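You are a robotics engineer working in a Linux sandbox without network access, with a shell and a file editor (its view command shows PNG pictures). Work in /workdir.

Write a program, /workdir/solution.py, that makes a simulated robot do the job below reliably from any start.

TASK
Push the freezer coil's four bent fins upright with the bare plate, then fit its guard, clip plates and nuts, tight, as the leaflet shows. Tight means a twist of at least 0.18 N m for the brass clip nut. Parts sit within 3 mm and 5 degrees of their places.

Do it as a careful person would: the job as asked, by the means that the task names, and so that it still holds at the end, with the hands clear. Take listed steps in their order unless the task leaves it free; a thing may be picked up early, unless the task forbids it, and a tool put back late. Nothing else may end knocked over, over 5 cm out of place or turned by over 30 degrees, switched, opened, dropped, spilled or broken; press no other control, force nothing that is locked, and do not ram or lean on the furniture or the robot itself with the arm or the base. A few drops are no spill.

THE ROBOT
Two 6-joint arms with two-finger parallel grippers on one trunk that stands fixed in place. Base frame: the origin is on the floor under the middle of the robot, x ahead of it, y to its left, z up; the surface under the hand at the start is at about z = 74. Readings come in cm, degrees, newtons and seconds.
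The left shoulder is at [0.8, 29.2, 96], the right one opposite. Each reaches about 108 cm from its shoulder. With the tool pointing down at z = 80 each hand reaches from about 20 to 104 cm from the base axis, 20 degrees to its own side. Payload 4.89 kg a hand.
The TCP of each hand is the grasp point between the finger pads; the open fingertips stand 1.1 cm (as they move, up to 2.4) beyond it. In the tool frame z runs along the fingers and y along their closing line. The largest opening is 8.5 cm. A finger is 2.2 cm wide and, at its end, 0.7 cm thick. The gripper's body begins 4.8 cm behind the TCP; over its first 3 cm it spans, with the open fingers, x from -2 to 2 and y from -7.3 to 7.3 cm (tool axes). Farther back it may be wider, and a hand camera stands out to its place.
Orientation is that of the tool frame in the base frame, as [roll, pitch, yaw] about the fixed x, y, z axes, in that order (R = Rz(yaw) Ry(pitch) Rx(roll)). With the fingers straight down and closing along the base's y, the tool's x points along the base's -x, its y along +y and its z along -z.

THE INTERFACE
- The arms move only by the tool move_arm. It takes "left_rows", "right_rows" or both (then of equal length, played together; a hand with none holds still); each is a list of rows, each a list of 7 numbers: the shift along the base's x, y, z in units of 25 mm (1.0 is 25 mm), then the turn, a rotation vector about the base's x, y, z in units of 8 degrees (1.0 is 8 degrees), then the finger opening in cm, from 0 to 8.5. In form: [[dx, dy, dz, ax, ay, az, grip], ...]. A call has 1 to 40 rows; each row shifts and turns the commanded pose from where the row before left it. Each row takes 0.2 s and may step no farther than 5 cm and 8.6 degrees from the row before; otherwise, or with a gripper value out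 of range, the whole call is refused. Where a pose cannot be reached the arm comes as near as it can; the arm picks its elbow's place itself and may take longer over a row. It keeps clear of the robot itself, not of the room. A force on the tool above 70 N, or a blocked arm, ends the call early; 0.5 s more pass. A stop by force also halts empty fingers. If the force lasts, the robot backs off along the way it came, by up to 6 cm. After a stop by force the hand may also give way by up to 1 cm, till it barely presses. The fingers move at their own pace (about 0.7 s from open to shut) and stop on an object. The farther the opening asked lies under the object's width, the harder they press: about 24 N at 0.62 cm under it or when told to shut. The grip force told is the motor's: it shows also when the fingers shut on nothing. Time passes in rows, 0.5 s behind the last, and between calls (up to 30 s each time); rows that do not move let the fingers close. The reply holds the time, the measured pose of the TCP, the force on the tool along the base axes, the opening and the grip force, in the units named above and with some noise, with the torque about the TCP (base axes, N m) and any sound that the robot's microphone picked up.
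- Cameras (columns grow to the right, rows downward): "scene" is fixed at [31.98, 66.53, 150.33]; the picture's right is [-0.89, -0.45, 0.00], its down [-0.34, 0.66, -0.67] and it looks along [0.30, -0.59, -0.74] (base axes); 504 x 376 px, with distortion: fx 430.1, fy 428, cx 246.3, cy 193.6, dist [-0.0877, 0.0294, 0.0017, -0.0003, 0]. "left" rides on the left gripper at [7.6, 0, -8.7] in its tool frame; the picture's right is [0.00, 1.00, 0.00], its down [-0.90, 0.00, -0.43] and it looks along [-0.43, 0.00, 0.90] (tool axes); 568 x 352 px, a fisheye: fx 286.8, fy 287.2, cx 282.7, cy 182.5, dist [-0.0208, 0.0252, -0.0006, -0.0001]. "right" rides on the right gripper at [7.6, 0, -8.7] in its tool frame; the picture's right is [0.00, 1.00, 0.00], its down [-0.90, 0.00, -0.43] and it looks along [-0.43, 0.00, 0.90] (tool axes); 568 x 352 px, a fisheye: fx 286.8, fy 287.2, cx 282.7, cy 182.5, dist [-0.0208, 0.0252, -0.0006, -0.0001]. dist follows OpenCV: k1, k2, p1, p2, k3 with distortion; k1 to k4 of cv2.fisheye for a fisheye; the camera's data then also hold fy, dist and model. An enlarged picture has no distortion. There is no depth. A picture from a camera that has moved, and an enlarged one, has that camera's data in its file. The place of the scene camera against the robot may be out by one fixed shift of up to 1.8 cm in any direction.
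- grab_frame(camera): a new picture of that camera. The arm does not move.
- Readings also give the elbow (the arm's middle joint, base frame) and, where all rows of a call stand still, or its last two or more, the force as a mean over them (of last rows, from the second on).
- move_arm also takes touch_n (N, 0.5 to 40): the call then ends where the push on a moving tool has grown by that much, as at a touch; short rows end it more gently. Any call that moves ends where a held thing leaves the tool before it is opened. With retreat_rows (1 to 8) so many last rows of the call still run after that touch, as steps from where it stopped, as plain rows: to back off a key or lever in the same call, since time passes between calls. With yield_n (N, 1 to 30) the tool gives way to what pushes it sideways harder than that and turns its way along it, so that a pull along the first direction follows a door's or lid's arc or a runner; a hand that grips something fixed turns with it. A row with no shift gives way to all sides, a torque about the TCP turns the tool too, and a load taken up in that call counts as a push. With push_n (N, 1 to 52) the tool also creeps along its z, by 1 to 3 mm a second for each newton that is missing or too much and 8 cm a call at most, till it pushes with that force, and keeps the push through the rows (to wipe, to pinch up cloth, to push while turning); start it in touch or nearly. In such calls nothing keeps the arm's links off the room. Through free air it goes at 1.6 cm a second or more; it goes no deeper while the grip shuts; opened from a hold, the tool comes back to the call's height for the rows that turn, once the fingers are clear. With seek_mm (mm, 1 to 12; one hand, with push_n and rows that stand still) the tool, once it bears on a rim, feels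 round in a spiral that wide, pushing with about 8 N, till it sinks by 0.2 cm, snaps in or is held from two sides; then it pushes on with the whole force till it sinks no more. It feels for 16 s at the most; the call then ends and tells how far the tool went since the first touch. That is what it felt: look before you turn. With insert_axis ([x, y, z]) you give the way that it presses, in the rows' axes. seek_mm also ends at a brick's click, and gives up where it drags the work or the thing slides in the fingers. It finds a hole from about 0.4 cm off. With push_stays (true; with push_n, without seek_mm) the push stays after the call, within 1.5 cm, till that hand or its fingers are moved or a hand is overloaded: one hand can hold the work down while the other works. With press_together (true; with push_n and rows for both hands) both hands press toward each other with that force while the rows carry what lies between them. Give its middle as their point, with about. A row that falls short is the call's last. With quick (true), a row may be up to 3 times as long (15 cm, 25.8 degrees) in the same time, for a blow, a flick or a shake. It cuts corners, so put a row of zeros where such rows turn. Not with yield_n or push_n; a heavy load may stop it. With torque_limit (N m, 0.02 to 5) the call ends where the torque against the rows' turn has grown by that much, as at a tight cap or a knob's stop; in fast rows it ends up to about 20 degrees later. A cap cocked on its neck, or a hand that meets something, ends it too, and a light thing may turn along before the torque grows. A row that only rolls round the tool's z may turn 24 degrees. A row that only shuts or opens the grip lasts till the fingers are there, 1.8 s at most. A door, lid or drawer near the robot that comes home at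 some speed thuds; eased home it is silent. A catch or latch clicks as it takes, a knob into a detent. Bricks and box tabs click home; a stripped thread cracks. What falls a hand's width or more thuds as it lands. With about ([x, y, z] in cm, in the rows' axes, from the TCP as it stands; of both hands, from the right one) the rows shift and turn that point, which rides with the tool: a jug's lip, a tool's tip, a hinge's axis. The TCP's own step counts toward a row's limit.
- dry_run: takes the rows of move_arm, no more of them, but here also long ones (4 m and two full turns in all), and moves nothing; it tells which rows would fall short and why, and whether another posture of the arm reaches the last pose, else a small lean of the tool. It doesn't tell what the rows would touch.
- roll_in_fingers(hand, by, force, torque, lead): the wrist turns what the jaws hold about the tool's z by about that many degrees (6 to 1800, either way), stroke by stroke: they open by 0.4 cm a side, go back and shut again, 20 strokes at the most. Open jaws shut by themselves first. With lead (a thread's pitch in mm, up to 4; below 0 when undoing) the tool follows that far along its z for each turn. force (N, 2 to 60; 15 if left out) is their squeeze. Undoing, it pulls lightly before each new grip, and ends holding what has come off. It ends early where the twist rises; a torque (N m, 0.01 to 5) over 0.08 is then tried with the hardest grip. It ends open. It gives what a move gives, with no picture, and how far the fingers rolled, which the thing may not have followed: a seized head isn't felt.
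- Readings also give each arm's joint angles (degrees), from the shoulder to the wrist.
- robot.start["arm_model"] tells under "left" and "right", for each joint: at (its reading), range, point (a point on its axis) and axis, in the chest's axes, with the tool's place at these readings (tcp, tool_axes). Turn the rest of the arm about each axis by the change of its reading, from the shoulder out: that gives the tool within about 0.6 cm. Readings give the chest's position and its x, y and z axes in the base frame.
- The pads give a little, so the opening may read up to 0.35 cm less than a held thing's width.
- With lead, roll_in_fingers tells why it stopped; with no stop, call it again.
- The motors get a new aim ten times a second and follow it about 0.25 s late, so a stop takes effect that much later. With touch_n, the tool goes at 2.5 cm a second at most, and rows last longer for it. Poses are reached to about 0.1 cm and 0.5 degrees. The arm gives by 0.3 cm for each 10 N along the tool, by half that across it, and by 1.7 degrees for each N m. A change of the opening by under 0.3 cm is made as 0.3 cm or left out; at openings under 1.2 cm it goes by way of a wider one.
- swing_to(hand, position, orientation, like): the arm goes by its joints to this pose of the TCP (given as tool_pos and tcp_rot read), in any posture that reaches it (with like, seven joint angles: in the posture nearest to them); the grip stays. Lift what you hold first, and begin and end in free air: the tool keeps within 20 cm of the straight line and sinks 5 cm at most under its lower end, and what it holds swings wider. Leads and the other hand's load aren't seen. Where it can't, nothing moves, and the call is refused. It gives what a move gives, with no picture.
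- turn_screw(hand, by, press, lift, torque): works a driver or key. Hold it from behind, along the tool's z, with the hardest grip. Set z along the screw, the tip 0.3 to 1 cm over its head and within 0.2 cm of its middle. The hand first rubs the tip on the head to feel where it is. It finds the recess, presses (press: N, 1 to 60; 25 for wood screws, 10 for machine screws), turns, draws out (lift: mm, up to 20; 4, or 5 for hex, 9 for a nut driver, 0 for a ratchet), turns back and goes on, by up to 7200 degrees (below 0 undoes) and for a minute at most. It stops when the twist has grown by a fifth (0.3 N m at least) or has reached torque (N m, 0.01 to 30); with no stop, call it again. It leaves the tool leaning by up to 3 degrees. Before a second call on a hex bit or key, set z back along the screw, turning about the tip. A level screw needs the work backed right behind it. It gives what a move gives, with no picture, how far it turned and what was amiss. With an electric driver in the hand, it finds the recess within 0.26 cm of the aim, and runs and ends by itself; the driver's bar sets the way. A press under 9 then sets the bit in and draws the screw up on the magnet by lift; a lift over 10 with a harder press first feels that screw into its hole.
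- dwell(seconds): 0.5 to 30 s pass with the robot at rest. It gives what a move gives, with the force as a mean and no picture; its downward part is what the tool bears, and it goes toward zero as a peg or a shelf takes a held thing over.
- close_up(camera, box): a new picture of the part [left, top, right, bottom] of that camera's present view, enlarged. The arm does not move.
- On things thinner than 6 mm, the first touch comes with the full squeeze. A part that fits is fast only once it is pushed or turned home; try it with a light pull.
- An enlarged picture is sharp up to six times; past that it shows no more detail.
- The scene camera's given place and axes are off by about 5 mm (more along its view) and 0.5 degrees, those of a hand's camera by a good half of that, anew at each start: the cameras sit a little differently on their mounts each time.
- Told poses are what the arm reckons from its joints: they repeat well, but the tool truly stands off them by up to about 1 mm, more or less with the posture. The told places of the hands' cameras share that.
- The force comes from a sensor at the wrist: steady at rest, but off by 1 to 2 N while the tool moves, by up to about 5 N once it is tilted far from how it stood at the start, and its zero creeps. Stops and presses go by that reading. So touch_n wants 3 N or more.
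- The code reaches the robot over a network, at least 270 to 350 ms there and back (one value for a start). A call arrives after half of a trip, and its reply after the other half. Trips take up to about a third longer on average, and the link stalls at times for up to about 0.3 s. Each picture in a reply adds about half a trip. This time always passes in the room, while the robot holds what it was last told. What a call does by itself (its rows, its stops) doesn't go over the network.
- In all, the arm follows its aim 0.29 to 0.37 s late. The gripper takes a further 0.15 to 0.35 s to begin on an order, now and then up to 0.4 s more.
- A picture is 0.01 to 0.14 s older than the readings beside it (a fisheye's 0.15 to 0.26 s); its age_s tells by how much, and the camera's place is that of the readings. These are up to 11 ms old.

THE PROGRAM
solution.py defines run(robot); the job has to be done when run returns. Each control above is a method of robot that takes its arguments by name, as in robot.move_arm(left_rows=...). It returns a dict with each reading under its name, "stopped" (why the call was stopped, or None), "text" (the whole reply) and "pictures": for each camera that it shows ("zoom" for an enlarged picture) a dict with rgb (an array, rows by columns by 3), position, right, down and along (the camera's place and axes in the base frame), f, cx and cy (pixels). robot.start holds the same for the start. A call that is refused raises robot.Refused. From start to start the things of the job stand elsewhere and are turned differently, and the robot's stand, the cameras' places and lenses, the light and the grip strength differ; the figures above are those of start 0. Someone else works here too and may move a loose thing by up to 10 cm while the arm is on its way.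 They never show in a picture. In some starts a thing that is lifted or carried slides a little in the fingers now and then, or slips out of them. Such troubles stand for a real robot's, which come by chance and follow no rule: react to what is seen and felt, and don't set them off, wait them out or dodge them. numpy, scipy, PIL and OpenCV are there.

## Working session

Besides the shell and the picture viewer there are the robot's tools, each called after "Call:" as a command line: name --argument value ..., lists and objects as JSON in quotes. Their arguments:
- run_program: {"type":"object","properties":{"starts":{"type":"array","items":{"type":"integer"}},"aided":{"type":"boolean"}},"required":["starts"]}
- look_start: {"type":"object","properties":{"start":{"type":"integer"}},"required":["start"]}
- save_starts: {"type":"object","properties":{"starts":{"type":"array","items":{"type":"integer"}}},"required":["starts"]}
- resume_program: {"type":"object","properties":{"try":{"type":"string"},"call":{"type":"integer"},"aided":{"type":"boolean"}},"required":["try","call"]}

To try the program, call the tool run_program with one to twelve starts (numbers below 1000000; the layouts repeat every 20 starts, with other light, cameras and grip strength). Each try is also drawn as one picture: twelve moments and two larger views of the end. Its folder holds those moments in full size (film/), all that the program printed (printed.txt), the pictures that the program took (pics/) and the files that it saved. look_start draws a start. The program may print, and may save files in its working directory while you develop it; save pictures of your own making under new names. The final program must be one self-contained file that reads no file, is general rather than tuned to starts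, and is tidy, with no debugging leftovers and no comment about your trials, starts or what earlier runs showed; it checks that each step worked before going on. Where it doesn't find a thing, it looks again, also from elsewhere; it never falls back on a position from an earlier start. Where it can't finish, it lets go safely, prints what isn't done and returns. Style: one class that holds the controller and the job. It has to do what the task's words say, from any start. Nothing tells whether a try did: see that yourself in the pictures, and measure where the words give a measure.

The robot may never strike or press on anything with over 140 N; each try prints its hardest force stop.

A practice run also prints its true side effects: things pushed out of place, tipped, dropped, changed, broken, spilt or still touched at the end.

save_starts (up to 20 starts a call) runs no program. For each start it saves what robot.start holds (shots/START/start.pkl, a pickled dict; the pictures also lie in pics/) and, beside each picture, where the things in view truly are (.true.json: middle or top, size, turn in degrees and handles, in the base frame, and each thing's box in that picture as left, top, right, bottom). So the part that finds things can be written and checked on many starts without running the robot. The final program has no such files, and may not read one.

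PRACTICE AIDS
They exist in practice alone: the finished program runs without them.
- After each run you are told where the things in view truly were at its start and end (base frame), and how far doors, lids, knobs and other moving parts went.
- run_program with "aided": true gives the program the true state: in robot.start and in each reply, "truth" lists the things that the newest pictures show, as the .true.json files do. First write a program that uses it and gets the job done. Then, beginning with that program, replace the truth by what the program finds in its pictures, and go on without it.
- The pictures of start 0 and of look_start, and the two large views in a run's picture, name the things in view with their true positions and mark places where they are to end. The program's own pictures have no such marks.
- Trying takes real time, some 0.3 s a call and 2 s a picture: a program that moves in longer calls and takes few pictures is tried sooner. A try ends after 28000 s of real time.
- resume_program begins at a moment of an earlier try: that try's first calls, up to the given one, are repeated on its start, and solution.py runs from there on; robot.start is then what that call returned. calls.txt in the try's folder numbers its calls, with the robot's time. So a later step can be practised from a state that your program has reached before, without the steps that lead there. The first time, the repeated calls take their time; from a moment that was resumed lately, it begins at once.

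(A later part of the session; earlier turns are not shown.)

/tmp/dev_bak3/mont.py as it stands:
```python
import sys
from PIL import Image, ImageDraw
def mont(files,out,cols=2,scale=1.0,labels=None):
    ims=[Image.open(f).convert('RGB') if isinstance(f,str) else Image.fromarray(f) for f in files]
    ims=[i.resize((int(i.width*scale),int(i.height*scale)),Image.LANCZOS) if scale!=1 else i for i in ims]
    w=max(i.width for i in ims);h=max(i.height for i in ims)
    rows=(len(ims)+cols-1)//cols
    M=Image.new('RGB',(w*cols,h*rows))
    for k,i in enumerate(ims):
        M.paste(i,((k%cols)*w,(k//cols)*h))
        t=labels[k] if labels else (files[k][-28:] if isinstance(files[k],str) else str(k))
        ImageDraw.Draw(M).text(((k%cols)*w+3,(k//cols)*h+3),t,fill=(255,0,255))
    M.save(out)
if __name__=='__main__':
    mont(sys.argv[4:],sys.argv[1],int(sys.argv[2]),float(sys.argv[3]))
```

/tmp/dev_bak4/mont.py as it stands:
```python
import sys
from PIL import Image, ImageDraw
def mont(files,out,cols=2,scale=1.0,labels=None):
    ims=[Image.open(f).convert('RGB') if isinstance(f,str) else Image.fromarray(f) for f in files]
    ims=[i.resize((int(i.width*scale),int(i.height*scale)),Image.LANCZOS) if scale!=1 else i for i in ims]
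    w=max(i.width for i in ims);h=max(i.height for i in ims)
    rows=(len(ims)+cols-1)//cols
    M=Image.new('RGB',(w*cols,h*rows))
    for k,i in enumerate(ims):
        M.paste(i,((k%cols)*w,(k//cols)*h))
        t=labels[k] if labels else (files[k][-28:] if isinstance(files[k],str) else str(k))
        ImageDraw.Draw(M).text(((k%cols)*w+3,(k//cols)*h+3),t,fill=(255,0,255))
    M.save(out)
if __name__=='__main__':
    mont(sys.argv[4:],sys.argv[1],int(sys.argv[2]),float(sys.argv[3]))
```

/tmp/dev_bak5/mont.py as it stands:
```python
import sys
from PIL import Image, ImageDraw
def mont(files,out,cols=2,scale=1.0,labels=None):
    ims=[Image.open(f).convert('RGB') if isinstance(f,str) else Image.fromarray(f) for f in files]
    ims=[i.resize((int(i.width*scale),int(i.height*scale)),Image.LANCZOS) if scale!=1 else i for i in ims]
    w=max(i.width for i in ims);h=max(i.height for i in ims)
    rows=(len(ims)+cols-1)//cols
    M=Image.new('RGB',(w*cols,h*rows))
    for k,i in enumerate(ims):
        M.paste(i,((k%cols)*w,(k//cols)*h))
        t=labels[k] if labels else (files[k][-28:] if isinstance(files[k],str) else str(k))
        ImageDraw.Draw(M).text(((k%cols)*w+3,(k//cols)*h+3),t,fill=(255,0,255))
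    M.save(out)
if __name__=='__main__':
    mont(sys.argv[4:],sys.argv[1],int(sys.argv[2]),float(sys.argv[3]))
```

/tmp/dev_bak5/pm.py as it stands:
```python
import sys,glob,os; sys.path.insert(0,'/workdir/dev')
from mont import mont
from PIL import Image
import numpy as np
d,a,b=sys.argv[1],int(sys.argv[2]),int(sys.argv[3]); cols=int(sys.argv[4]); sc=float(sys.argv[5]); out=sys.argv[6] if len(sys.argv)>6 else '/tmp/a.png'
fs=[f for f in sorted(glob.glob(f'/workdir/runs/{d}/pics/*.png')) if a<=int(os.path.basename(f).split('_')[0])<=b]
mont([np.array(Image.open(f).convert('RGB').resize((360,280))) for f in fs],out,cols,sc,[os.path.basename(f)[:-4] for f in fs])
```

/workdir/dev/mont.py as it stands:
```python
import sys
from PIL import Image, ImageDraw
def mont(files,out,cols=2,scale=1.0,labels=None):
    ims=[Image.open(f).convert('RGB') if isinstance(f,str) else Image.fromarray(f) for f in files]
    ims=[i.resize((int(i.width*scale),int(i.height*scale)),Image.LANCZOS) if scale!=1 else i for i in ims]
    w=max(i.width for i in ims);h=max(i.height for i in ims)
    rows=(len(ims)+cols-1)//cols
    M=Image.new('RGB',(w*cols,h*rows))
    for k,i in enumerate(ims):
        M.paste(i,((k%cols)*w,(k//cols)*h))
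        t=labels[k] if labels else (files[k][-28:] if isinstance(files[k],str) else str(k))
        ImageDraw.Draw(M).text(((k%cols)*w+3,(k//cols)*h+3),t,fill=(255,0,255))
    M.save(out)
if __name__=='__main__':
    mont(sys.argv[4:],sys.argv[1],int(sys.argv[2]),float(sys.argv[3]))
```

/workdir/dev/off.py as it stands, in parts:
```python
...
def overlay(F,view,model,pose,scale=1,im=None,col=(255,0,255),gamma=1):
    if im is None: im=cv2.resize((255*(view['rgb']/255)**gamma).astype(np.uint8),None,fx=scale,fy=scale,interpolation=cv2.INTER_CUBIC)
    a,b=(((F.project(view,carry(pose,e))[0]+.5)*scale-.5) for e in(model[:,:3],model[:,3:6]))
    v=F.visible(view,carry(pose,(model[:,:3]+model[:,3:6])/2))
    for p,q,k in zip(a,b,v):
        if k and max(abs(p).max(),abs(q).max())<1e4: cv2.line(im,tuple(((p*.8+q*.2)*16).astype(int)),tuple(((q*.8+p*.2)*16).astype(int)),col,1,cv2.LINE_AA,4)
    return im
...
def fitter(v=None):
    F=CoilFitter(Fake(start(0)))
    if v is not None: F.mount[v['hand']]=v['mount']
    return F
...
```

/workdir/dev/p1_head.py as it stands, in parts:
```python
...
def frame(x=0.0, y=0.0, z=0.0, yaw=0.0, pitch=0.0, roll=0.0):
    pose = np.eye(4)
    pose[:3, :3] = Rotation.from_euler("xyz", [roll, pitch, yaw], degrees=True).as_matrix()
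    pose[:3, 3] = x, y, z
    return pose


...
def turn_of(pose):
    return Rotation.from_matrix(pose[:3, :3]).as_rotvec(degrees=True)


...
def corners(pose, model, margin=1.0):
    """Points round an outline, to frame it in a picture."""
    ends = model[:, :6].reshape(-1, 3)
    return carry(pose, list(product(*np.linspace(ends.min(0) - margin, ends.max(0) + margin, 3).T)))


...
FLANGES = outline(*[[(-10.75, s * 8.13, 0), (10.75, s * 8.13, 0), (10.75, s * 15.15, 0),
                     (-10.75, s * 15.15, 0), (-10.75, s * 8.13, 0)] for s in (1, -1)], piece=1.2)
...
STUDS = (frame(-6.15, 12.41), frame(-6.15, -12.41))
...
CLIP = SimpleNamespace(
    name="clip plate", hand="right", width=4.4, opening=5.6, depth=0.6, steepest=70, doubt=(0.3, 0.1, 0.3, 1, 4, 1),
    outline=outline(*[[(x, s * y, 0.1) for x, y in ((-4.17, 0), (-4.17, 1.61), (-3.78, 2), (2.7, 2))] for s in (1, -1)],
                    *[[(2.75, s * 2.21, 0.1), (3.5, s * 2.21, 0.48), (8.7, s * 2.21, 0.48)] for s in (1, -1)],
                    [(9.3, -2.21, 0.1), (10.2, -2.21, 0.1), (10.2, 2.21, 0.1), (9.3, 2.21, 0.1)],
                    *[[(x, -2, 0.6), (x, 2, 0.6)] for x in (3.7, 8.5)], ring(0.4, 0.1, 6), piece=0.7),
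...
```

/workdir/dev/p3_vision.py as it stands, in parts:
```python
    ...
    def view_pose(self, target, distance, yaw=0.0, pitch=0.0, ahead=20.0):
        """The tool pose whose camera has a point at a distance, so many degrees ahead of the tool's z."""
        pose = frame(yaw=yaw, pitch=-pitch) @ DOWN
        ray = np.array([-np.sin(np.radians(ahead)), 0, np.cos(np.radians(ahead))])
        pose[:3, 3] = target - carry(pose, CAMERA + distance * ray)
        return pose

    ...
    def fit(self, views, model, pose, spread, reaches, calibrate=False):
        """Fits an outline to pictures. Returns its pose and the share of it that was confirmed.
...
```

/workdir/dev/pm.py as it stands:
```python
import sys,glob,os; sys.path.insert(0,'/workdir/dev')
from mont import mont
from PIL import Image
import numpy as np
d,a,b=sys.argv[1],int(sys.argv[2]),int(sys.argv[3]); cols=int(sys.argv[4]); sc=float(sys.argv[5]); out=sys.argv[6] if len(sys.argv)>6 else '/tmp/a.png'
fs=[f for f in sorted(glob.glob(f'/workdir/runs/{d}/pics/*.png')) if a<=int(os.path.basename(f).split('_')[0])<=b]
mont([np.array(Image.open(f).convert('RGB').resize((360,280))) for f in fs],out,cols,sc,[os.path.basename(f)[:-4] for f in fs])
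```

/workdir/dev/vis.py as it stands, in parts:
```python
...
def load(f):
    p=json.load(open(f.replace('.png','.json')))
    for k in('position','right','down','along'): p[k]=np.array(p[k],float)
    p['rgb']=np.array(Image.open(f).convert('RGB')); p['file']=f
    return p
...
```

Call:
run_program --starts '[303,304,305,306,307,309,311,314,315,317,319,320]'

```text
start 303: the program ran to its end; ended at 1275 s after 410 calls; force stops 0; side effects: none; picture: runs/040_start303/film.png
truly, at the start (base frame, cm): wire guard middle [70.3, 33.4, 76.2], turned 82.0 degrees; padded clip plate middle [76.3, -21.5, 78.0], turned 4.0 degrees; padded clip plate middle [76.8, -30.5, 78.0], turned 4.0 degrees; brass clip nut middle [68.4, -26.9, 75.7], turned -3.0 degrees; brass clip nut middle [61.6, -34.7, 75.7], turned 48.0 degrees; first bent freezer fin middle [67.2, 4.2, 80.7], turned to 22.0 degrees (shut 0.0, open 33.0); third bent freezer fin middle [68.8, -2.1, 80.7], turned to 22.0 degrees (shut 0.0, open 33.0); second bent freezer fin middle [76.1, 1.4, 80.7], turned to 22.0 degrees (shut 0.0, open 33.0); standing bare plate middle [62.4, -31.1, 82.1], turned 94.0 degrees; freezer coil middle [71.9, -0.2, 78.9], turned -86.0 degrees; fourth bent freezer fin middle [75.8, -5.3, 80.7], turned to 22.0 degrees (shut 0.0, open 33.0); green kit board middle [69.4, -0.4, 76.2], turned -86.0 degrees; folded work shirt middle [75.9, -57.5, 76.9], turned -85.0 degrees; freezer coil leaflet middle [99.1, 1.5, 87.3], turned -76.0 degrees; folded work shirt middle [77.6, -56.9, 74.9], turned -88.0 degrees
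truly, at the end (base frame, cm): wire guard middle [71.9, -0.1, 83.2], turned -86.0 degrees; padded clip plate middle [68.0, 11.9, 82.2], turned 3.0 degrees; padded clip plate middle [69.5, -12.8, 82.2], turned 3.0 degrees; brass clip nut middle [65.0, 11.8, 82.9], turned -4.0 degrees; brass clip nut middle [66.6, -13.0, 82.9], turned -49.0 degrees; standing bare plate middle [62.3, -31.0, 82.1], turned 94.0 degrees
truly, parts that move: first bent freezer fin turns from 0 (shut) to 33 (open) degrees: 22 at the start, 0 to 22 on the way, 0 at the end; third bent freezer fin turns from 0 (shut) to 33 (open) degrees: 22 at the start, -0.4 to 22 on the way, -0.4 at the end; second bent freezer fin turns from 0 (shut) to 33 (open) degrees: 22 at the start, 0 to 22 on the way, 0 at the end; fourth bent freezer fin turns from 0 (shut) to 33 (open) degrees: 22 at the start, -0.2 to 22 on the way, -0.2 at the end
The job is done.

start 304: the program ran to its end; ended at 1173 s after 382 calls; force stops 0; side effects: none; picture: runs/040_start304/film.png
truly, at the start (base frame, cm): wire guard middle [48.1, 23.8, 76.2], turned -1.0 degrees; padded clip plate middle [53.0, -24.3, 78.0], turned -1.0 degrees; padded clip plate middle [52.9, -33.3, 78.0], turned -1.0 degrees; brass clip nut middle [58.2, -37.3, 75.7], turned -171.0 degrees; brass clip nut middle [35.2, -15.9, 75.7], turned -40.0 degrees; second bent freezer fin middle [54.5, -1.5, 80.7], turned to 22.0 degrees (shut 0.0, open 33.0); first bent freezer fin middle [45.9, 1.9, 80.7], turned to 22.0 degrees (shut 0.0, open 33.0); third bent freezer fin middle [47.0, -4.5, 80.7], turned to 22.0 degrees (shut 0.0, open 33.0); fourth bent freezer fin middle [53.8, -8.2, 80.7], turned to 22.0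 degrees (shut 0.0, open 33.0); freezer coil middle [50.3, -2.8, 78.9], turned -91.0 degrees; freezer coil leaflet middle [75.8, 1.7, 87.3], turned -89.0 degrees; folded work shirt middle [49.9, -60.2, 76.9], turned -89.0 degrees; green kit board middle [47.8, -2.8, 76.2], turned -91.0 degrees; folded work shirt middle [51.6, -59.7, 74.9], turned -92.0 degrees; standing bare plate middle [38.4, -32.8, 82.1], turned 89.0 degrees
truly, at the end (base frame, cm): wire guard middle [50.2, -2.8, 83.2], turned -91.0 degrees; padded clip plate middle [47.2, 9.6, 82.2], turned -1.0 degrees; padded clip plate middle [46.9, -15.1, 82.2], turned -1.0 degrees; brass clip nut middle [44.0, -15.2, 82.9], turned -130.0 degrees; brass clip nut middle [44.3, 9.6, 82.9], turned -75.0 degrees; standing bare plate middle [38.3, -32.9, 82.1], turned 89.0 degrees; folded work shirt middle [49.9, -60.2, 76.9], turned -89.0 degrees; folded work shirt middle [51.6, -59.7, 74.9], turned -92.0 degrees; short return bend middle [64.0, 50.7, 76.7], turned -91.0 degrees; short return bend middle [64.1, 58.3, 76.7], turned -91.0 degrees; short return bend middle [69.5, 50.7, 76.7], turned -91.0 degrees
truly, parts that move: second bent freezer fin turns from 0 (shut) to 33 (open) degrees: 22 at the start, -1.1 to 22 on the way, -1.1 at the end; first bent freezer fin turns from 0 (shut) to 33 (open) degrees: 22 at the start, -0.8 to 22 on the way, -0.8 at the end; third bent freezer fin turns from 0 (shut) to 33 (open) degrees: 22 at the start, 0 to 22 on the way, 0 at the end; fourth bent freezer fin turns from 0 (shut) to 33 (open) degrees: 22 at the start, 0.2 to 22 on the way, 0.2 at the end
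The job is done.

start 305: the program ran to its end; ended at 1625 s after 441 calls; force stops 0; side effects: none; picture: runs/040_start305/film.png
truly, at the start (base frame, cm): wire guard middle [57.8, 27.4, 76.2], turned -7.0 degrees; padded clip plate middle [57.3, -21.0, 78.0], turned -7.0 degrees; padded clip plate middle [56.2, -29.9, 78.0], turned -7.0 degrees; brass clip nut middle [39.7, 6.0, 75.2], turned 72.0 degrees; brass clip nut middle [39.2, -22.6, 75.7], turned -117.0 degrees; first bent freezer fin middle [53.2, 5.9, 80.7], turned to 22.0 degrees (shut 0.0, open 33.0); standing bare plate middle [41.8, -27.8, 82.1], turned 83.0 degrees; second bent freezer fin middle [61.4, 1.5, 80.7], turned to 22.0 degrees (shut 0.0, open 33.0); third bent freezer fin middle [53.6, -0.5, 80.7], turned to 22.0 degrees (shut 0.0, open 33.0); freezer coil middle [57.0, 0.7, 78.9], turned -97.0 degrees; fourth bent freezer fin middle [59.8, -5.0, 80.7], turned to 22.0 degrees (shut 0.0, open 33.0); green kit board middle [54.5, 1.0, 76.2], turned -97.0 degrees; freezer coil leaflet middle [84.5, -0.2, 87.3], turned -95.0 degrees; folded work shirt middle [50.2, -56.3, 76.9], turned -96.0 degrees; folded work shirt middle [52.0, -56.0, 74.9], turned -99.0 degrees
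truly, at the end (base frame, cm): wire guard middle [56.9, 0.8, 83.2], turned -97.0 degrees; padded clip plate middle [55.3, 13.4, 82.2], turned -6.0 degrees; padded clip plate middle [52.2, -11.2, 82.2], turned -8.0 degrees; brass clip nut middle [52.4, 13.8, 82.9], turned 52.0 degrees; brass clip nut middle [49.4, -10.8, 82.9], turned 166.0 degrees; standing bare plate middle [41.8, -27.8, 82.1], turned 83.0 degrees; folded work shirt middle [50.2, -56.3, 76.9], turned -96.0 degrees; folded work shirt middle [52.0, -56.0, 74.9], turned -99.0 degrees
truly, parts that move: first bent freezer fin turns from 0 (shut) to 33 (open) degrees: 22 at the start, 0 to 22 on the way, 0 at the end; second bent freezer fin turns from 0 (shut) to 33 (open) degrees: 22 at the start, 0.1 to 22 on the way, 0.1 at the end; third bent freezer fin turns from 0 (shut) to 33 (open) degrees: 22 at the start, -0.3 to 22 on the way, -0.3 at the end; fourth bent freezer fin turns from 0 (shut) to 33 (open) degrees: 22 at the start, -0.5 to 22 on the way, -0.5 at the end
Mishap: a part slipped out of the fingers.
The job is done.

start 306: the program ran to its end; ended at 1615 s after 474 calls; force stops 0; side effects: none; picture: runs/040_start306/film.png
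truly, at the start (base frame, cm): wire guard middle [51.2, 27.9, 76.2], turned 12.0 degrees; padded clip plate middle [66.4, -18.1, 78.0], turned 12.0 degrees; padded clip plate middle [68.2, -26.9, 78.0], turned 12.0 degrees; brass clip nut middle [70.4, -22.4, 75.7], turned 13.0 degrees; brass clip nut middle [78.6, -27.2, 75.0], turned -130.0 degrees; first bent freezer fin middle [53.8, 6.0, 80.7], turned to 22.0 degrees (shut 0.0, open 33.0); standing bare plate middle [53.9, -29.6, 82.1], turned 102.0 degrees; second bent freezer fin middle [63.0, 4.5, 80.7], turned to 22.0 degrees (shut 0.0, open 33.0); third bent freezer fin middle [56.2, 0.0, 80.7], turned to 22.0 degrees (shut 0.0, open 33.0); freezer coil middle [59.1, 2.3, 78.9], turned -78.0 degrees; fourth bent freezer fin middle [63.6, -2.1, 80.7], turned to 22.0 degrees (shut 0.0, open 33.0); green kit board middle [56.6, 1.8, 76.2], turned -78.0 degrees; folded work shirt middle [71.1, -53.8, 76.9], turned -77.0 degrees; folded work shirt middle [72.6, -52.9, 74.9], turned -80.0 degrees; freezer coil leaflet middle [84.8, 3.4, 87.3], turned -84.0 degrees
truly, at the end (base frame, cm): wire guard middle [59.0, 2.3, 83.2], turned -78.0 degrees; padded clip plate middle [53.4, 13.8, 82.2], turned 12.0 degrees; padded clip plate middle [58.5, -10.5, 82.2], turned 11.0 degrees; brass clip nut middle [55.6, -11.1, 82.9], turned 45.0 degrees; brass clip nut middle [50.6, 13.2, 82.9], turned -132.0 degrees; standing bare plate middle [53.9, -29.5, 82.1], turned 102.0 degrees; short return bend middle [60.9, 57.6, 76.7], turned -78.0 degrees; short return bend middle [59.4, 65.0, 76.7], turned -78.0 degrees; short return bend middle [66.3, 58.7, 76.7], turned -78.0 degrees; short return bend middle [64.8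, 66.1, 76.7], turned -78.0 degrees
truly, parts that move: first bent freezer fin turns from 0 (shut) to 33 (open) degrees: 22 at the start, 0.3 to 22 on the way, 0.3 at the end; second bent freezer fin turns from 0 (shut) to 33 (open) degrees: 22 at the start, 0 to 22 on the way, 0 at the end; third bent freezer fin turns from 0 (shut) to 33 (open) degrees: 22 at the start, -1.2 to 22 on the way, -1.2 at the end; fourth bent freezer fin turns from 0 (shut) to 33 (open) degrees: 22 at the start, -1 to 22 on the way, -1 at the end
Mishap: a part slipped out of the fingers.
Mishap: a part slipped out of the fingers.
The job is done.

start 307: the program ran to its end; ended at 1478 s after 463 calls; force stops 0; side effects: none; picture: runs/040_start307/film.png
truly, at the start (base frame, cm): wire guard middle [43.3, 54.4, 76.2], turned 7.0 degrees; padded clip plate middle [51.3, -0.1, 78.0], turned 9.0 degrees; padded clip plate middle [52.6, -9.0, 78.0], turned 9.0 degrees; brass clip nut middle [33.9, -7.1, 75.7], turned 84.0 degrees; brass clip nut middle [28.0, 4.3, 75.3], turned 102.0 degrees; standing bare plate middle [38.3, -10.9, 82.1], turned 99.0 degrees; fourth bent freezer fin middle [49.4, 16.0, 80.7], turned to 22.0 degrees (shut 0.0, open 33.0); folded work shirt middle [54.1, -36.0, 76.9], turned -80.0 degrees; second bent freezer fin middle [49.0, 22.6, 80.7], turned to 22.0 degrees (shut 0.0, open 33.0); folded work shirt middle [55.7, -35.3, 74.9], turned -83.0 degrees; freezer coil leaflet middle [73.2, 20.9, 87.3], turned -78.0 degrees; first bent freezer fin middle [39.9, 24.6, 80.7], turned to 22.0 degrees (shut 0.0, open 33.0); third bent freezer fin middle [42.1, 18.5, 80.7], turned to 22.0 degrees (shut 0.0, open 33.0); freezer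 coil middle [45.0, 20.7, 78.9], turned -81.0 degrees; green kit board middle [42.6, 20.3, 76.2], turned -81.0 degrees
truly, at the end (base frame, cm): wire guard middle [45.1, 20.6, 83.2], turned -81.0 degrees; padded clip plate middle [40.1, 32.4, 82.2], turned 9.0 degrees; padded clip plate middle [43.9, 7.8, 82.2], turned 9.0 degrees; brass clip nut middle [40.9, 7.5, 82.9], turned 2.0 degrees; brass clip nut middle [37.1, 32.0, 82.9], turned -171.0 degrees; standing bare plate middle [38.2, -11.0, 82.1], turned 99.0 degrees; short return bend middle [49.7, 75.7, 76.7], turned -81.0 degrees; folded work shirt middle [54.1, -36.0, 76.9], turned -80.0 degrees; short return bend middle [48.6, 83.2, 76.7], turned -81.0 degrees; short return bend middle [55.2, 76.5, 76.7], turned -81.0 degrees; folded work shirt middle [55.7, -35.3, 74.9], turned -83.0 degrees; short return bend middle [54.0, 84.1, 76.7], turned -81.0 degrees; tall crossover bend middle [60.0, 81.1, 77.6], turned -81.0 degrees; collared gas stub middle [65.9, 79.0, 77.4], turned 99.0 degrees; necked liquid stub middle [65.0, 84.9, 77.1], turned 99.0 degrees
truly, parts that move: fourth bent freezer fin turns from 0 (shut) to 33 (open) degrees: 22 at the start, -0.2 to 22 on the way, -0.2 at the end; second bent freezer fin turns from 0 (shut) to 33 (open) degrees: 22 at the start, -1.4 to 22 on the way, -1.4 at the end; first bent freezer fin turns from 0 (shut) to 33 (open) degrees: 22 at the start, -1.3 to 22 on the way, -1.3 at the end; third bent freezer fin turns from 0 (shut) to 33 (open) degrees: 22 at the start, -1.1 to 22 on the way, -1.1 at the end
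The job is done.

start 309: the program ran to its end; ended at 2073 s after 629 calls; force stops 0; side effects: none; picture: runs/040_start309/film.png
truly, at the start (base frame, cm): wire guard middle [61.0, 30.6, 76.2], turned 88.0 degrees; padded clip plate middle [63.1, -24.6, 78.0], turned -6.0 degrees; padded clip plate middle [62.1, -33.6, 78.0], turned -6.0 degrees; brass clip nut middle [45.5, -3.8, 75.7], turned 101.0 degrees; brass clip nut middle [48.6, 1.4, 75.7], turned 7.0 degrees; standing bare plate middle [47.8, -31.7, 82.1], turned 84.0 degrees; first bent freezer fin middle [58.5, 2.2, 80.7], turned to 22.0 degrees (shut 0.0, open 33.0); second bent freezer fin middle [66.8, -2.1, 80.7], turned to 22.0 degrees (shut 0.0, open 33.0); third bent freezer fin middle [59.0, -4.3, 80.7], turned to 22.0 degrees (shut 0.0, open 33.0); freezer coil middle [62.4, -2.9, 78.9], turned -96.0 degrees; freezer coil leaflet middle [90.4, 2.4, 87.3], turned -106.0 degrees; fourth bent freezer fin middle [65.4, -8.6, 80.7], turned to 22.0 degrees (shut 0.0, open 33.0); green kit board middle [60.0, -2.7, 76.2], turned -96.0 degrees; short return bend middle [81.1, 49.0, 76.7], turned -96.0 degrees; short return bend middle [86.6, 48.5, 76.7], turned -96.0 degrees
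truly, at the end (base frame, cm): wire guard middle [62.4, -2.9, 83.2], turned -96.0 degrees; padded clip plate middle [60.5, 9.7, 82.2], turned -6.0 degrees; padded clip plate middle [57.9, -15.0, 82.2], turned -6.0 degrees; brass clip nut middle [55.0, -14.7, 82.9], turned 71.0 degrees; brass clip nut middle [57.6, 10.0, 82.9], turned -4.0 degrees; standing bare plate middle [47.8, -31.7, 82.1], turned 84.0 degrees; folded work shirt middle [56.6, -60.1, 76.9], turned -95.0 degrees; folded work shirt middle [58.4, -59.7, 74.9], turned -98.0 degrees
truly, parts that move: first bent freezer fin turns from 0 (shut) to 33 (open) degrees: 22 at the start, -0.7 to 22 on the way, -0.7 at the end; second bent freezer fin turns from 0 (shut) to 33 (open) degrees: 22 at the start, 0 to 22 on the way, 0 at the end; third bent freezer fin turns from 0 (shut) to 33 (open) degrees: 22 at the start, -0.2 to 22 on the way, -0.2 at the end; fourth bent freezer fin turns from 0 (shut) to 33 (open) degrees: 22 at the start, -0.2 to 22 on the way, -0.2 at the end
Mishap: the bare plate slipped out of the fingers.
Mishap: a part slipped out of the fingers.
Mishap: a part slipped out of the fingers.
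The job is done.

start 311: the program ran to its end; ended at 1231 s after 390 calls; force stops 0; side effects: none; picture: runs/040_start311/film.png
truly, at the start (base frame, cm): wire guard middle [51.3, 26.4, 76.2], turned -9.0 degrees; padded clip plate middle [49.5, -22.0, 78.0], turned -9.0 degrees; padded clip plate middle [48.1, -30.9, 78.0], turned -9.0 degrees; brass clip nut middle [48.1, -35.5, 75.7], turned 117.0 degrees; brass clip nut middle [33.3, 3.0, 75.7], turned -36.0 degrees; second bent freezer fin middle [54.2, 0.4, 80.7], turned to 22.0 degrees (shut 0.0, open 33.0); first bent freezer fin middle [46.1, 5.1, 80.7], turned to 22.0 degrees (shut 0.0, open 33.0); third bent freezer fin middle [46.3, -1.4, 80.7], turned to 22.0 degrees (shut 0.0, open 33.0); fourth bent freezer fin middle [52.5, -6.0, 80.7], turned to 22.0 degrees (shut 0.0, open 33.0); freezer coil middle [49.8, -0.3, 78.9], turned -99.0 degrees; freezer coil leaflet middle [77.6, -1.1, 87.3], turned -101.0 degrees; green kit board middle [47.3, 0.1, 76.2], turned -99.0 degrees; blue work shirt middle [86.4, -47.5, 77.5], its own corners (two of the hem, then the upper outer ends) [[91.6, -34.2, 74.2], [87.0, -56.0, 74.1], [92.7, -49.3, 74.2], [87.0, -38.7, 77.9]], the middle of its top edge [91.8, -44.9, 76.6], 15% lying open; standing bare plate middle [33.8, -28.3, 82.1], turned 81.0 degrees; folded work shirt middle [41.4, -57.0, 76.9], turned -98.0 degrees; folded work shirt middle [43.2, -56.8, 74.9], turned -100.0 degrees
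truly, at the end (base frame, cm): wire guard middle [49.7, -0.3, 83.2], turned -99.0 degrees; padded clip plate middle [48.4, 12.4, 82.2], turned -8.0 degrees; padded clip plate middle [44.7, -12.1, 82.2], turned -9.0 degrees; brass clip nut middle [41.8, -11.7, 82.9], turned 106.0 degrees; brass clip nut middle [45.5, 12.8, 82.9], turned -157.0 degrees; folded work shirt middle [41.4, -57.0, 76.9], turned -98.0 degrees; standing bare plate middle [33.8, -28.3, 82.1], turned 81.0 degrees; folded work shirt middle [43.2, -56.8, 74.9], turned -100.0 degrees
truly, parts that move: second bent freezer fin turns from 0 (shut) to 33 (open) degrees: 22 at the start, -1 to 22 on the way, -1 at the end; first bent freezer fin turns from 0 (shut) to 33 (open) degrees: 22 at the start, 2.1 to 22 on the way, 2.1 at the end; third bent freezer fin turns from 0 (shut) to 33 (open) degrees: 22 at the start, 0 to 22 on the way, 0 at the end; fourth bent freezer fin turns from 0 (shut) to 33 (open) degrees: 22 at the start, 0.4 to 22 on the way, 0.4 at the end
The job is done.

start 314: the program ran to its end; ended at 1622 s after 663 calls; force stops 0; side effects: none; picture: runs/040_start314/film.png
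truly, at the start (base frame, cm): wire guard middle [81.9, 31.8, 76.2], turned -171.0 degrees; padded clip plate middle [75.1, -25.7, 78.0], turned -11.0 degrees; padded clip plate middle [73.4, -34.5, 78.0], turned -11.0 degrees; brass clip nut middle [59.8, -8.9, 75.7], turned 24.0 degrees; brass clip nut middle [54.7, -21.7, 75.2], turned 95.0 degrees; standing bare plate middle [59.3, -31.5, 82.1], turned 79.0 degrees; first bent freezer fin middle [72.8, 1.4, 80.7], turned to 22.0 degrees (shut 0.0, open 33.0); third bent freezer fin middle [72.8, -5.1, 80.7], turned to 22.0 degrees (shut 0.0, open 33.0); folded work shirt middle [65.7, -60.4, 76.9], turned -100.0 degrees; folded work shirt middle [67.5, -60.3, 74.9], turned -102.0 degrees; freezer coil middle [76.3, -4.0, 78.9], turned -101.0 degrees; green kit board middle [73.8, -3.5, 76.2], turned -101.0 degrees; fourth bent freezer fin middle [78.7, -9.9, 80.7], turned to 22.0 degrees (shut 0.0, open 33.0)
truly, at the end (base frame, cm): wire guard middle [76.2, -4.0, 83.2], turned 79.0 degrees; padded clip plate middle [75.4, 8.7, 82.2], turned -11.0 degrees; padded clip plate middle [70.8, -15.6, 82.2], turned -11.0 degrees; brass clip nut middle [72.6, 9.3, 82.9], turned -9.0 degrees; brass clip nut middle [73.8, -16.5, 83.4], turned 116.0 degrees; standing bare plate middle [59.2, -31.5, 82.1], turned 79.0 degrees; folded work shirt middle [65.7, -60.4, 76.9], turned -100.0 degrees; folded work shirt middle [67.5, -60.3, 74.9], turned -102.0 degrees
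truly, parts that move: first bent freezer fin turns from 0 (shut) to 33 (open) degrees: 22 at the start, -0.1 to 22 on the way, -0.1 at the end; third bent freezer fin turns from 0 (shut) to 33 (open) degrees: 22 at the start, -0.3 to 22 on the way, -0.3 at the end; fourth bent freezer fin turns from 0 (shut) to 33 (open) degrees: 22 at the start, -0.4 to 22 on the way, -0.4 at the end; second bent freezer fin turns from 0 (shut) to 33 (open) degrees: 22 at the start, -0.2 to 22 on the way, -0.2 at the end
Mishap: a part slipped out of the fingers.
Mishap: a part slipped out of the fingers.
Mishap: no loose nut was found.
Mishap: no loose nut was found.
Mishap: no loose nut was found.
Mishap: no loose nut was found.
Mishap: no loose nut was found.
Mishap: no loose nut was found.
Mishap: no loose nut was found.
Mishap: no loose nut was found.
Not done: tightening the right nut.

start 315: the program ran to its end; ended at 1345 s after 436 calls; force stops 0; side effects: none; picture: runs/040_start315/film.png
truly, at the start (base frame, cm): wire guard middle [52.1, 28.6, 76.2], turned 68.0 degrees; padded clip plate middle [72.2, -22.7, 78.0], turned 14.0 degrees; padded clip plate middle [74.4, -31.4, 78.0], turned 14.0 degrees; brass clip nut middle [72.6, -27.2, 75.7], turned -159.0 degrees; brass clip nut middle [46.7, -9.3, 75.3], turned -80.0 degrees; standing bare plate middle [60.2, -34.6, 82.1], turned 104.0 degrees; first bent freezer fin middle [58.7, 1.0, 80.7], turned to 22.0 degrees (shut 0.0, open 33.0); second bent freezer fin middle [68.0, -0.2, 80.7], turned to 22.0 degrees (shut 0.0, open 33.0); third bent freezer fin middle [61.4, -4.9, 80.7], turned to 22.0 degrees (shut 0.0, open 33.0); freezer coil middle [64.2, -2.5, 78.9], turned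 -76.0 degrees; fourth bent freezer fin middle [68.9, -6.8, 80.7], turned to 22.0 degrees (shut 0.0, open 33.0); folded work shirt middle [78.2, -58.2, 76.9], turned -75.0 degrees; green kit board middle [61.8, -3.1, 76.2], turned -76.0 degrees; folded work shirt middle [79.7, -57.3, 74.9], turned -78.0 degrees; freezer coil leaflet middle [88.4, 2.0, 87.3], turned -79.0 degrees
truly, at the end (base frame, cm): wire guard middle [64.1, -2.4, 83.2], turned -76.0 degrees; padded clip plate middle [58.2, 8.9, 82.2], turned 14.0 degrees; padded clip plate middle [64.1, -15.2, 82.2], turned 14.0 degrees; brass clip nut middle [61.2, -16.0, 82.9], turned -79.0 degrees; brass clip nut middle [55.3, 8.1, 82.9], turned 110.0 degrees; standing bare plate middle [60.2, -34.5, 82.1], turned 104.0 degrees; short return bend middle [64.0, 52.7, 76.7], turned -76.0 degrees; short return bend middle [62.2, 60.1, 76.7], turned -76.0 degrees
truly, parts that move: first bent freezer fin turns from 0 (shut) to 33 (open) degrees: 22 at the start, -1.2 to 22 on the way, -1.2 at the end; second bent freezer fin turns from 0 (shut) to 33 (open) degrees: 22 at the start, -0.6 to 22 on the way, -0.6 at the end; third bent freezer fin turns from 0 (shut) to 33 (open) degrees: 22 at the start, -0.4 to 22 on the way, -0.4 at the end; fourth bent freezer fin turns from 0 (shut) to 33 (open) degrees: 22 at the start, 0 to 22 on the way, 0 at the end
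Mishap: the fingers missed the nut.
The job is done.

start 317: the program ran to its end; ended at 1626 s after 437 calls; force stops 0; side effects: none; picture: runs/040_start317/film.png
truly, at the start (base frame, cm): wire guard middle [41.9, 31.8, 76.2], turned 8.0 degrees; padded clip plate middle [54.0, -15.1, 78.0], turned 8.0 degrees; padded clip plate middle [55.2, -24.0, 78.0], turned 8.0 degrees; brass clip nut middle [47.2, -21.3, 75.7], turned 94.0 degrees; brass clip nut middle [65.8, -23.6, 75.3], turned 101.0 degrees; second bent freezer fin middle [52.1, 7.7, 80.7], turned to 22.0 degrees (shut 0.0, open 33.0); first bent freezer fin middle [43.0, 9.9, 80.7], turned to 22.0 degrees (shut 0.0, open 33.0); third bent freezer fin middle [45.1, 3.7, 80.7], turned to 22.0 degrees (shut 0.0, open 33.0); fourth bent freezer fin middle [52.3, 1.1, 80.7], turned to 22.0 degrees (shut 0.0, open 33.0); freezer coil middle [48.1, 5.8, 78.9], turned -82.0 degrees; freezer coil leaflet middle [74.9, 8.5, 87.3], turned -72.0 degrees; standing bare plate middle [40.8, -25.7, 82.1], turned 98.0 degrees; folded work shirt middle [56.3, -51.0, 76.9], turned -81.0 degrees; green kit board middle [45.6, 5.5, 76.2], turned -82.0 degrees; folded work shirt middle [57.9, -50.2, 74.9], turned -84.0 degrees; blue work shirt middle [96.7, -28.9, 77.5], its own corners (two of the hem, then the upper outer ends) [[97.8, -14.8, 74.2], [99.7, -37.0, 74.1], [103.2, -28.9, 74.2], [94.7, -20.4, 77.9]], the middle of its top edge [101.1, -24.9, 76.6], 15% lying open
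truly, at the end (base frame, cm): wire guard middle [48.0, 5.9, 83.2], turned -82.0 degrees; padded clip plate middle [43.1, 17.6, 82.2], turned 7.0 degrees; padded clip plate middle [46.6, -6.9, 82.2], turned 8.0 degrees; brass clip nut middle [40.2, 17.2, 82.9], turned 7.0 degrees; brass clip nut middle [43.7, -7.3, 82.9], turned -60.0 degrees; standing bare plate middle [40.8, -25.7, 82.1], turned 98.0 degrees; short return bend middle [53.6, 60.8, 76.7], turned -82.0 degrees; folded work shirt middle [56.3, -51.0, 76.9], turned -81.0 degrees; short return bend middle [52.5, 68.3, 76.7], turned -82.0 degrees; short return bend middle [59.0, 61.6, 76.7], turned -82.0 degrees; folded work shirt middle [57.9, -50.2, 74.9], turned -84.0 degrees; short return bend middle [58.0, 69.1, 76.7], turned -82.0 degrees; tall crossover bend middle [64.0, 66.1, 77.6], turned -82.0 degrees
truly, parts that move: second bent freezer fin turns from 0 (shut) to 33 (open) degrees: 22 at the start, 0.1 to 22 on the way, 0.1 at the end; first bent freezer fin turns from 0 (shut) to 33 (open) degrees: 22 at the start, 0.1 to 22 on the way, 0.1 at the end; third bent freezer fin turns from 0 (shut) to 33 (open) degrees: 22 at the start, -0.6 to 22 on the way, -0.6 at the end; fourth bent freezer fin turns from 0 (shut) to 33 (open) degrees: 22 at the start, -0.4 to 22 on the way, -0.4 at the end
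The job is done.

start 319: the program ran to its end; ended at 1427 s after 468 calls; force stops 0; side effects: none; picture: runs/040_start319/film.png
truly, at the start (base frame, cm): wire guard middle [51.7, 26.5, 76.2], turned 10.0 degrees; padded clip plate middle [65.5, -19.9, 78.0], turned 10.0 degrees; padded clip plate middle [67.0, -28.8, 78.0], turned 10.0 degrees; brass clip nut middle [83.8, -19.8, 74.8], turned -166.0 degrees; brass clip nut middle [44.1, -4.5, 75.7], turned 178.0 degrees; first bent freezer fin middle [53.6, 4.6, 80.7], turned to 22.0 degrees (shut 0.0, open 33.0); second bent freezer fin middle [62.7, 2.7, 80.7], turned to 22.0 degrees (shut 0.0, open 33.0); third bent freezer fin middle [55.9, -1.5, 80.7], turned to 22.0 degrees (shut 0.0, open 33.0); standing bare plate middle [52.7, -31.0, 82.1], turned 100.0 degrees; freezer coil middle [58.8, 0.7, 78.9], turned -80.0 degrees; fourth bent freezer fin middle [63.2, -3.9, 80.7], turned to 22.0 degrees (shut 0.0, open 33.0); folded work shirt middle [69.1, -55.8, 76.9], turned -79.0 degrees; folded work shirt middle [70.7, -54.9, 74.9], turned -81.0 degrees; green kit board middle [56.3, 0.3, 76.2], turned -80.0 degrees; freezer coil leaflet middle [83.9, 9.9, 87.3], turned -87.0 degrees
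truly, at the end (base frame, cm): wire guard middle [58.7, 0.6, 83.2], turned -80.0 degrees; padded clip plate middle [53.5, 12.4, 82.2], turned 10.0 degrees; padded clip plate middle [57.8, -12.1, 82.2], turned 10.0 degrees; brass clip nut middle [54.8, -12.5, 82.9], turned 33.0 degrees; brass clip nut middle [50.6, 11.9, 82.9], turned 145.0 degrees; standing bare plate middle [52.6, -31.0, 82.1], turned 100.0 degrees; short return bend middle [62.2, 55.9, 76.7], turned -80.0 degrees; short return bend middle [60.9, 63.3, 76.7], turned -80.0 degrees; short return bend middle [67.6, 56.8, 76.7], turned -80.0 degrees; folded work shirt middle [69.1, -55.8, 76.9], turned -79.0 degrees; short return bend middle [66.3, 64.3, 76.7], turned -80.0 degrees
truly, parts that move: first bent freezer fin turns from 0 (shut) to 33 (open) degrees: 22 at the start, -0.3 to 22 on the way, -0.3 at the end; second bent freezer fin turns from 0 (shut) to 33 (open) degrees: 22 at the start, 0.2 to 22 on the way, 0.2 at the end; third bent freezer fin turns from 0 (shut) to 33 (open) degrees: 22 at the start, 0 to 22 on the way, 0 at the end; fourth bent freezer fin turns from 0 (shut) to 33 (open) degrees: 22 at the start, 0.1 to 22 on the way, 0.1 at the end
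Not done: fitting the left clip plate.

start 320: the program ran to its end; ended at 1228 s after 384 calls; force stops 0; side effects: none; picture: runs/040_start320/film.png
truly, at the start (base frame, cm): wire guard middle [72.1, 32.7, 76.2], turned -97.0 degrees; padded clip plate middle [65.1, -24.5, 78.0], turned -9.0 degrees; padded clip plate middle [63.7, -33.3, 78.0], turned -9.0 degrees; brass clip nut middle [74.4, -32.6, 74.8], turned -55.0 degrees; brass clip nut middle [49.6, -12.2, 75.7], turned -172.0 degrees; standing bare plate middle [49.4, -30.7, 82.1], turned 81.0 degrees; first bent freezer fin middle [61.9, 2.6, 80.7], turned to 22.0 degrees (shut 0.0, open 33.0); fourth bent freezer fin middle [68.2, -8.6, 80.7], turned to 22.0 degrees (shut 0.0, open 33.0); folded work shirt middle [56.8, -59.5, 76.9], turned -98.0 degrees; third bent freezer fin middle [62.1, -3.9, 80.7], turned to 22.0 degrees (shut 0.0, open 33.0); folded work shirt middle [58.6, -59.2, 74.9], turned -100.0 degrees; second bent freezer fin middle [70.0, -2.1, 80.7], turned to 22.0 degrees (shut 0.0, open 33.0); green kit board middle [63.1, -2.4, 76.2], turned -99.0 degrees; freezer coil middle [65.6, -2.7, 78.9], turned -99.0 degrees
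truly, at the end (base frame, cm): wire guard middle [65.5, -2.8, 83.2], turned 81.0 degrees; padded clip plate middle [64.4, 9.9, 82.2], turned -9.0 degrees; padded clip plate middle [60.4, -14.6, 82.2], turned -9.0 degrees; brass clip nut middle [57.5, -14.1, 82.9], turned -61.0 degrees; brass clip nut middle [61.4, 10.4, 82.9], turned 90.0 degrees; standing bare plate middle [49.4, -30.7, 82.1], turned 81.0 degrees; folded work shirt middle [56.8, -59.5, 76.9], turned -98.0 degrees; folded work shirt middle [58.6, -59.2, 74.9], turned -100.0 degrees
truly, parts that move: first bent freezer fin turns from 0 (shut) to 33 (open) degrees: 22 at the start, -0.6 to 22 on the way, -0.6 at the end; fourth bent freezer fin turns from 0 (shut) to 33 (open) degrees: 22 at the start, -0.1 to 22 on the way, -0.1 at the end; third bent freezer fin turns from 0 (shut) to 33 (open) degrees: 22 at the start, -0.1 to 22 on the way, -0.1 at the end; second bent freezer fin turns from 0 (shut) to 33 (open) degrees: 22 at the start, -0.5 to 22 on the way, -0.5 at the end
The job is done.
```

```bash
cd /workdir; ls runs/040_start314/pics | grep -c zoom.png; ls runs/040_start314/pics | tail -3; grep -n "left the tool\|roll_in" runs/040_start314/calls.txt | cut -c1-160 | head -20; sed -n '1,3p' runs/040_start314/calls.txt | cut -c1-200; ls runs/040_start319/pics | grep zoom.png | tail -9
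```

```text
195
718_zoom.png
722_zoom.json
722_zoom.png
316:316 833.5 s roll_in_fingers
320:320 905.0 s roll_in_fingers
325:325 940.2 s roll_in_fingers
1 1.8 s move_arm
2 4.3 s move_arm
3 6.3 s move_arm
494_zoom.png
498_zoom.png
503_zoom.png
507_zoom.png
513_zoom.png
518_zoom.png
520_zoom.png
523_zoom.png
525_zoom.png
```

View /workdir/runs/040_start314/film.png

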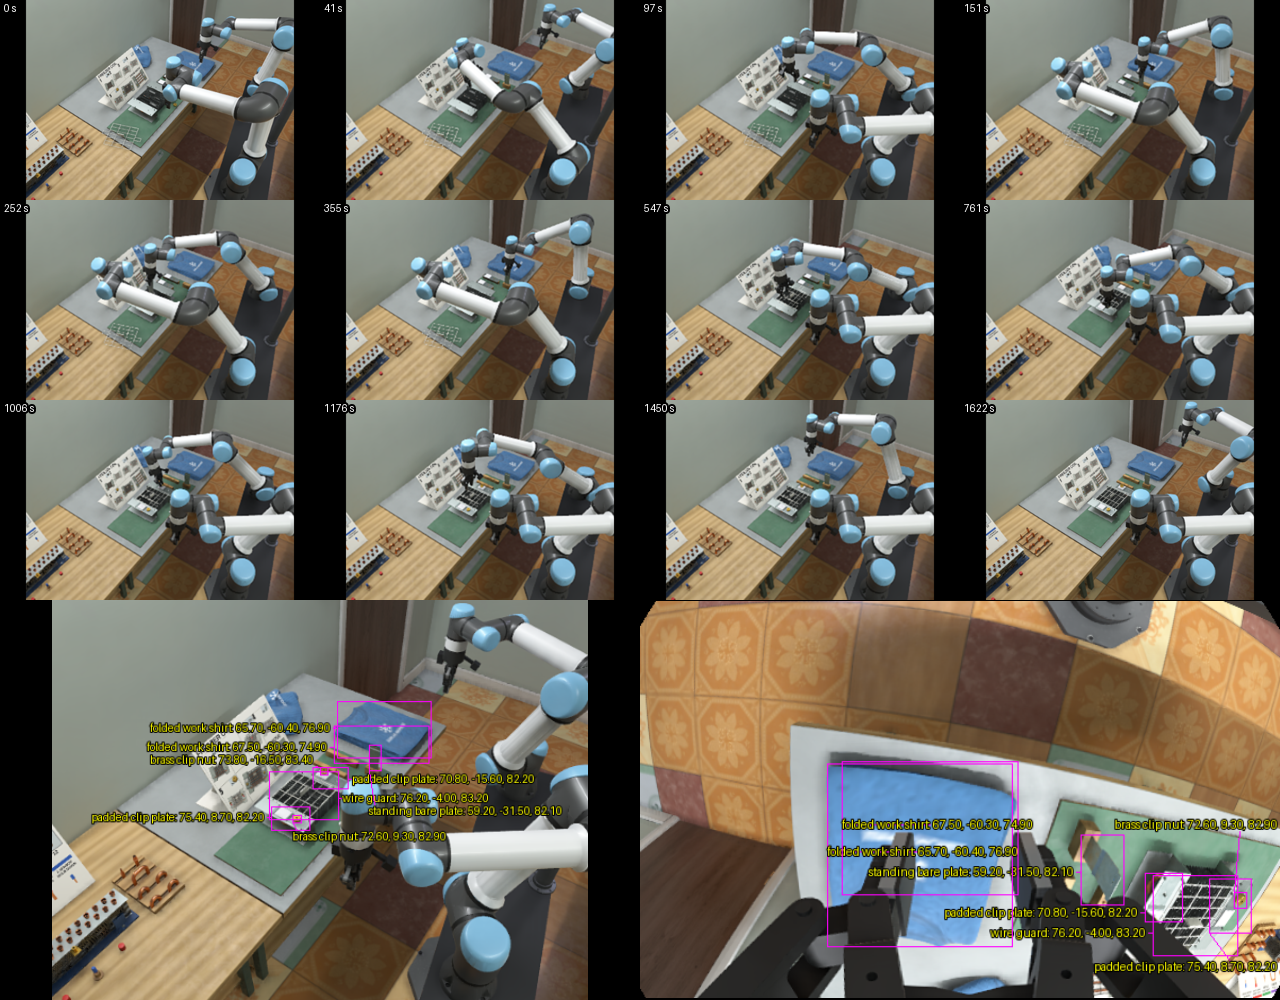

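```bash
cd /workdir && python3 dev/pm.py 040_start314 385 470 6 0.7 /tmp/a.png; python3 dev/pm.py 040_start319 505 520 4 1 /tmp/b.png
```

```text
(no output)
```

View /tmp/a.png

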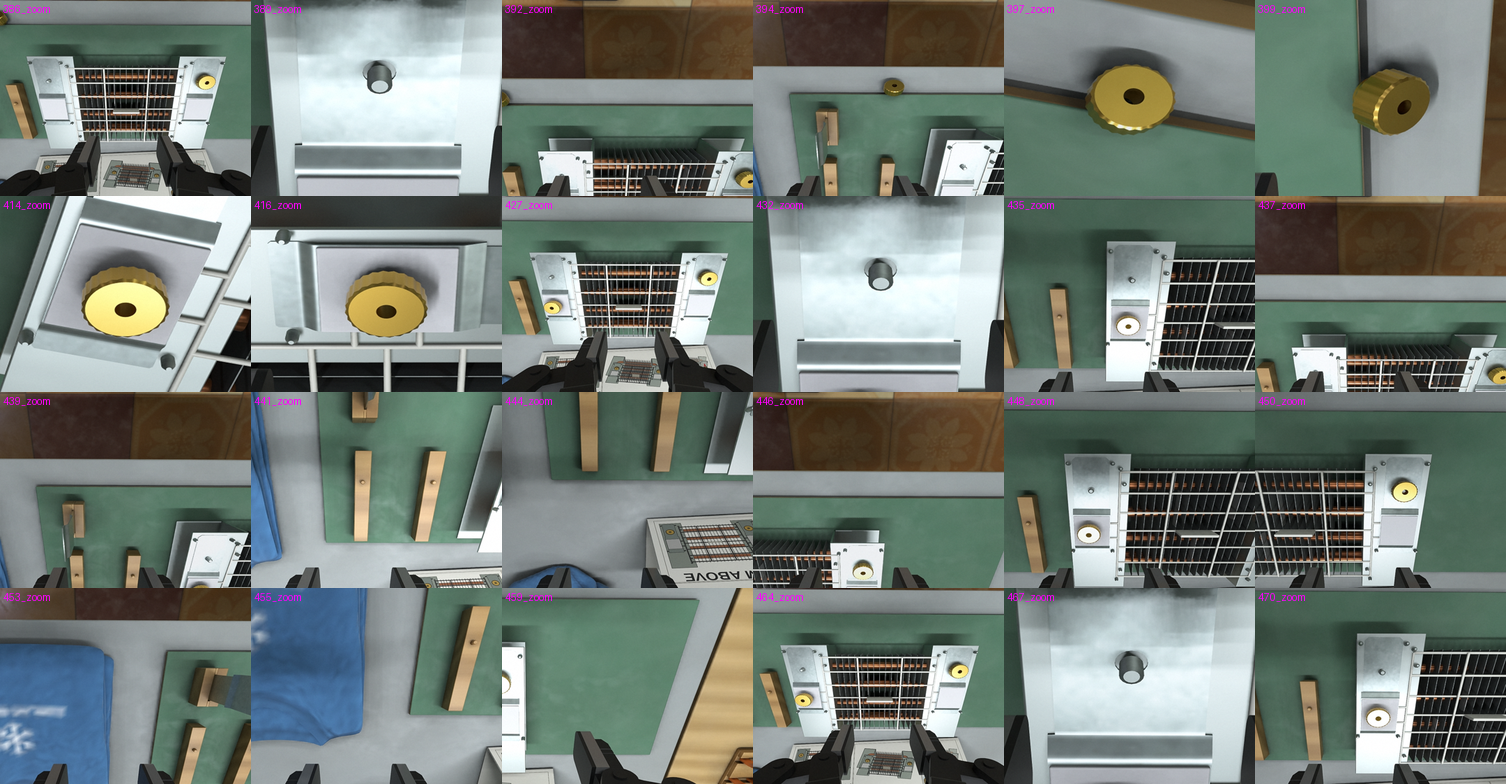

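View /tmp/b.png

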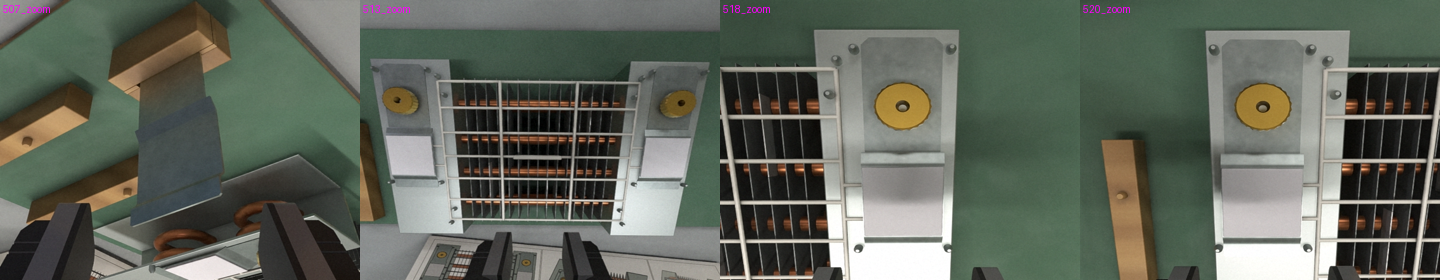

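```bash
cd /workdir && cat runs/040_start319/pics/518_zoom.json | cut -c1-600; cat > /tmp/t.py <<'E'
exec(open('dev/off.py').read())
import json
from PIL import Image
def picview(d,n,hand='right',opening=4.0):
    j=json.load(open(f'runs/{d}/pics/{n:03d}_zoom.json')); cam=np.eye(4); cam[:3]=np.column_stack([j[k] for k in('right','down','along','position')]); cam[:3,:3]=Rotation.from_matrix(cam[:3,:3]).as_matrix()
    return dict(hand=hand,camera=cam,opening=opening,rgb=np.array(Image.open(f'runs/{d}/pics/{n:03d}_zoom.png').convert('RGB'),np.float32),f=j['f'],centre=np.array([j['cx'],j['cy']]))
F=fitter()
coil=frame(58.7,0.65,81.9,10)
ims=[]
for n,k in((518,0),(520,1)):
    v=picview('040_start319',n); seat=coil@STUDS[k]
    v['tool']=F.view_pose(corners(seat,CLIP.outline).mean(0),22,10,-10,12)
    c,sh=F.fit([v],FLANGES,coil,(.5,.5,.5,.3,.3,1),(0.6,0.3,0.15,0.1)); seat=c@STUDS[k]
    p,share=F.fit([v],CLIP.outline,seat,(0.5,0.5,0.5,2,2,2),(0.5,0.25,0.1)); e=inv(seat)@p
    print(n,sh,share,e[:3,3],turn_of(e)); ims.append(overlay(F,v,CLIP.outline,p))
mont(ims,'/tmp/a.png',2,1)
E
python3 /tmp/t.py
```

```text
{"position": [52.8, 12.37, 104.3], "right": [-0.1671, 0.986, -0.0], "down": [0.9503, 0.1611, 0.2664], "along": [0.2627, 0.0445, -0.9639], "f": 631.3, "cx": 292.3, "cy": 474.8, "age_s": 0.246}
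518 0.8593749999999999 0.6212121212121212 [-0.03 -0.02  0.1 ] [-1.15 -3.55  0.33]
520 0.8593749999999999 0.7121212121212122 [0.12 0.01 0.1 ] [-0.61 -0.66 -0.42]
```

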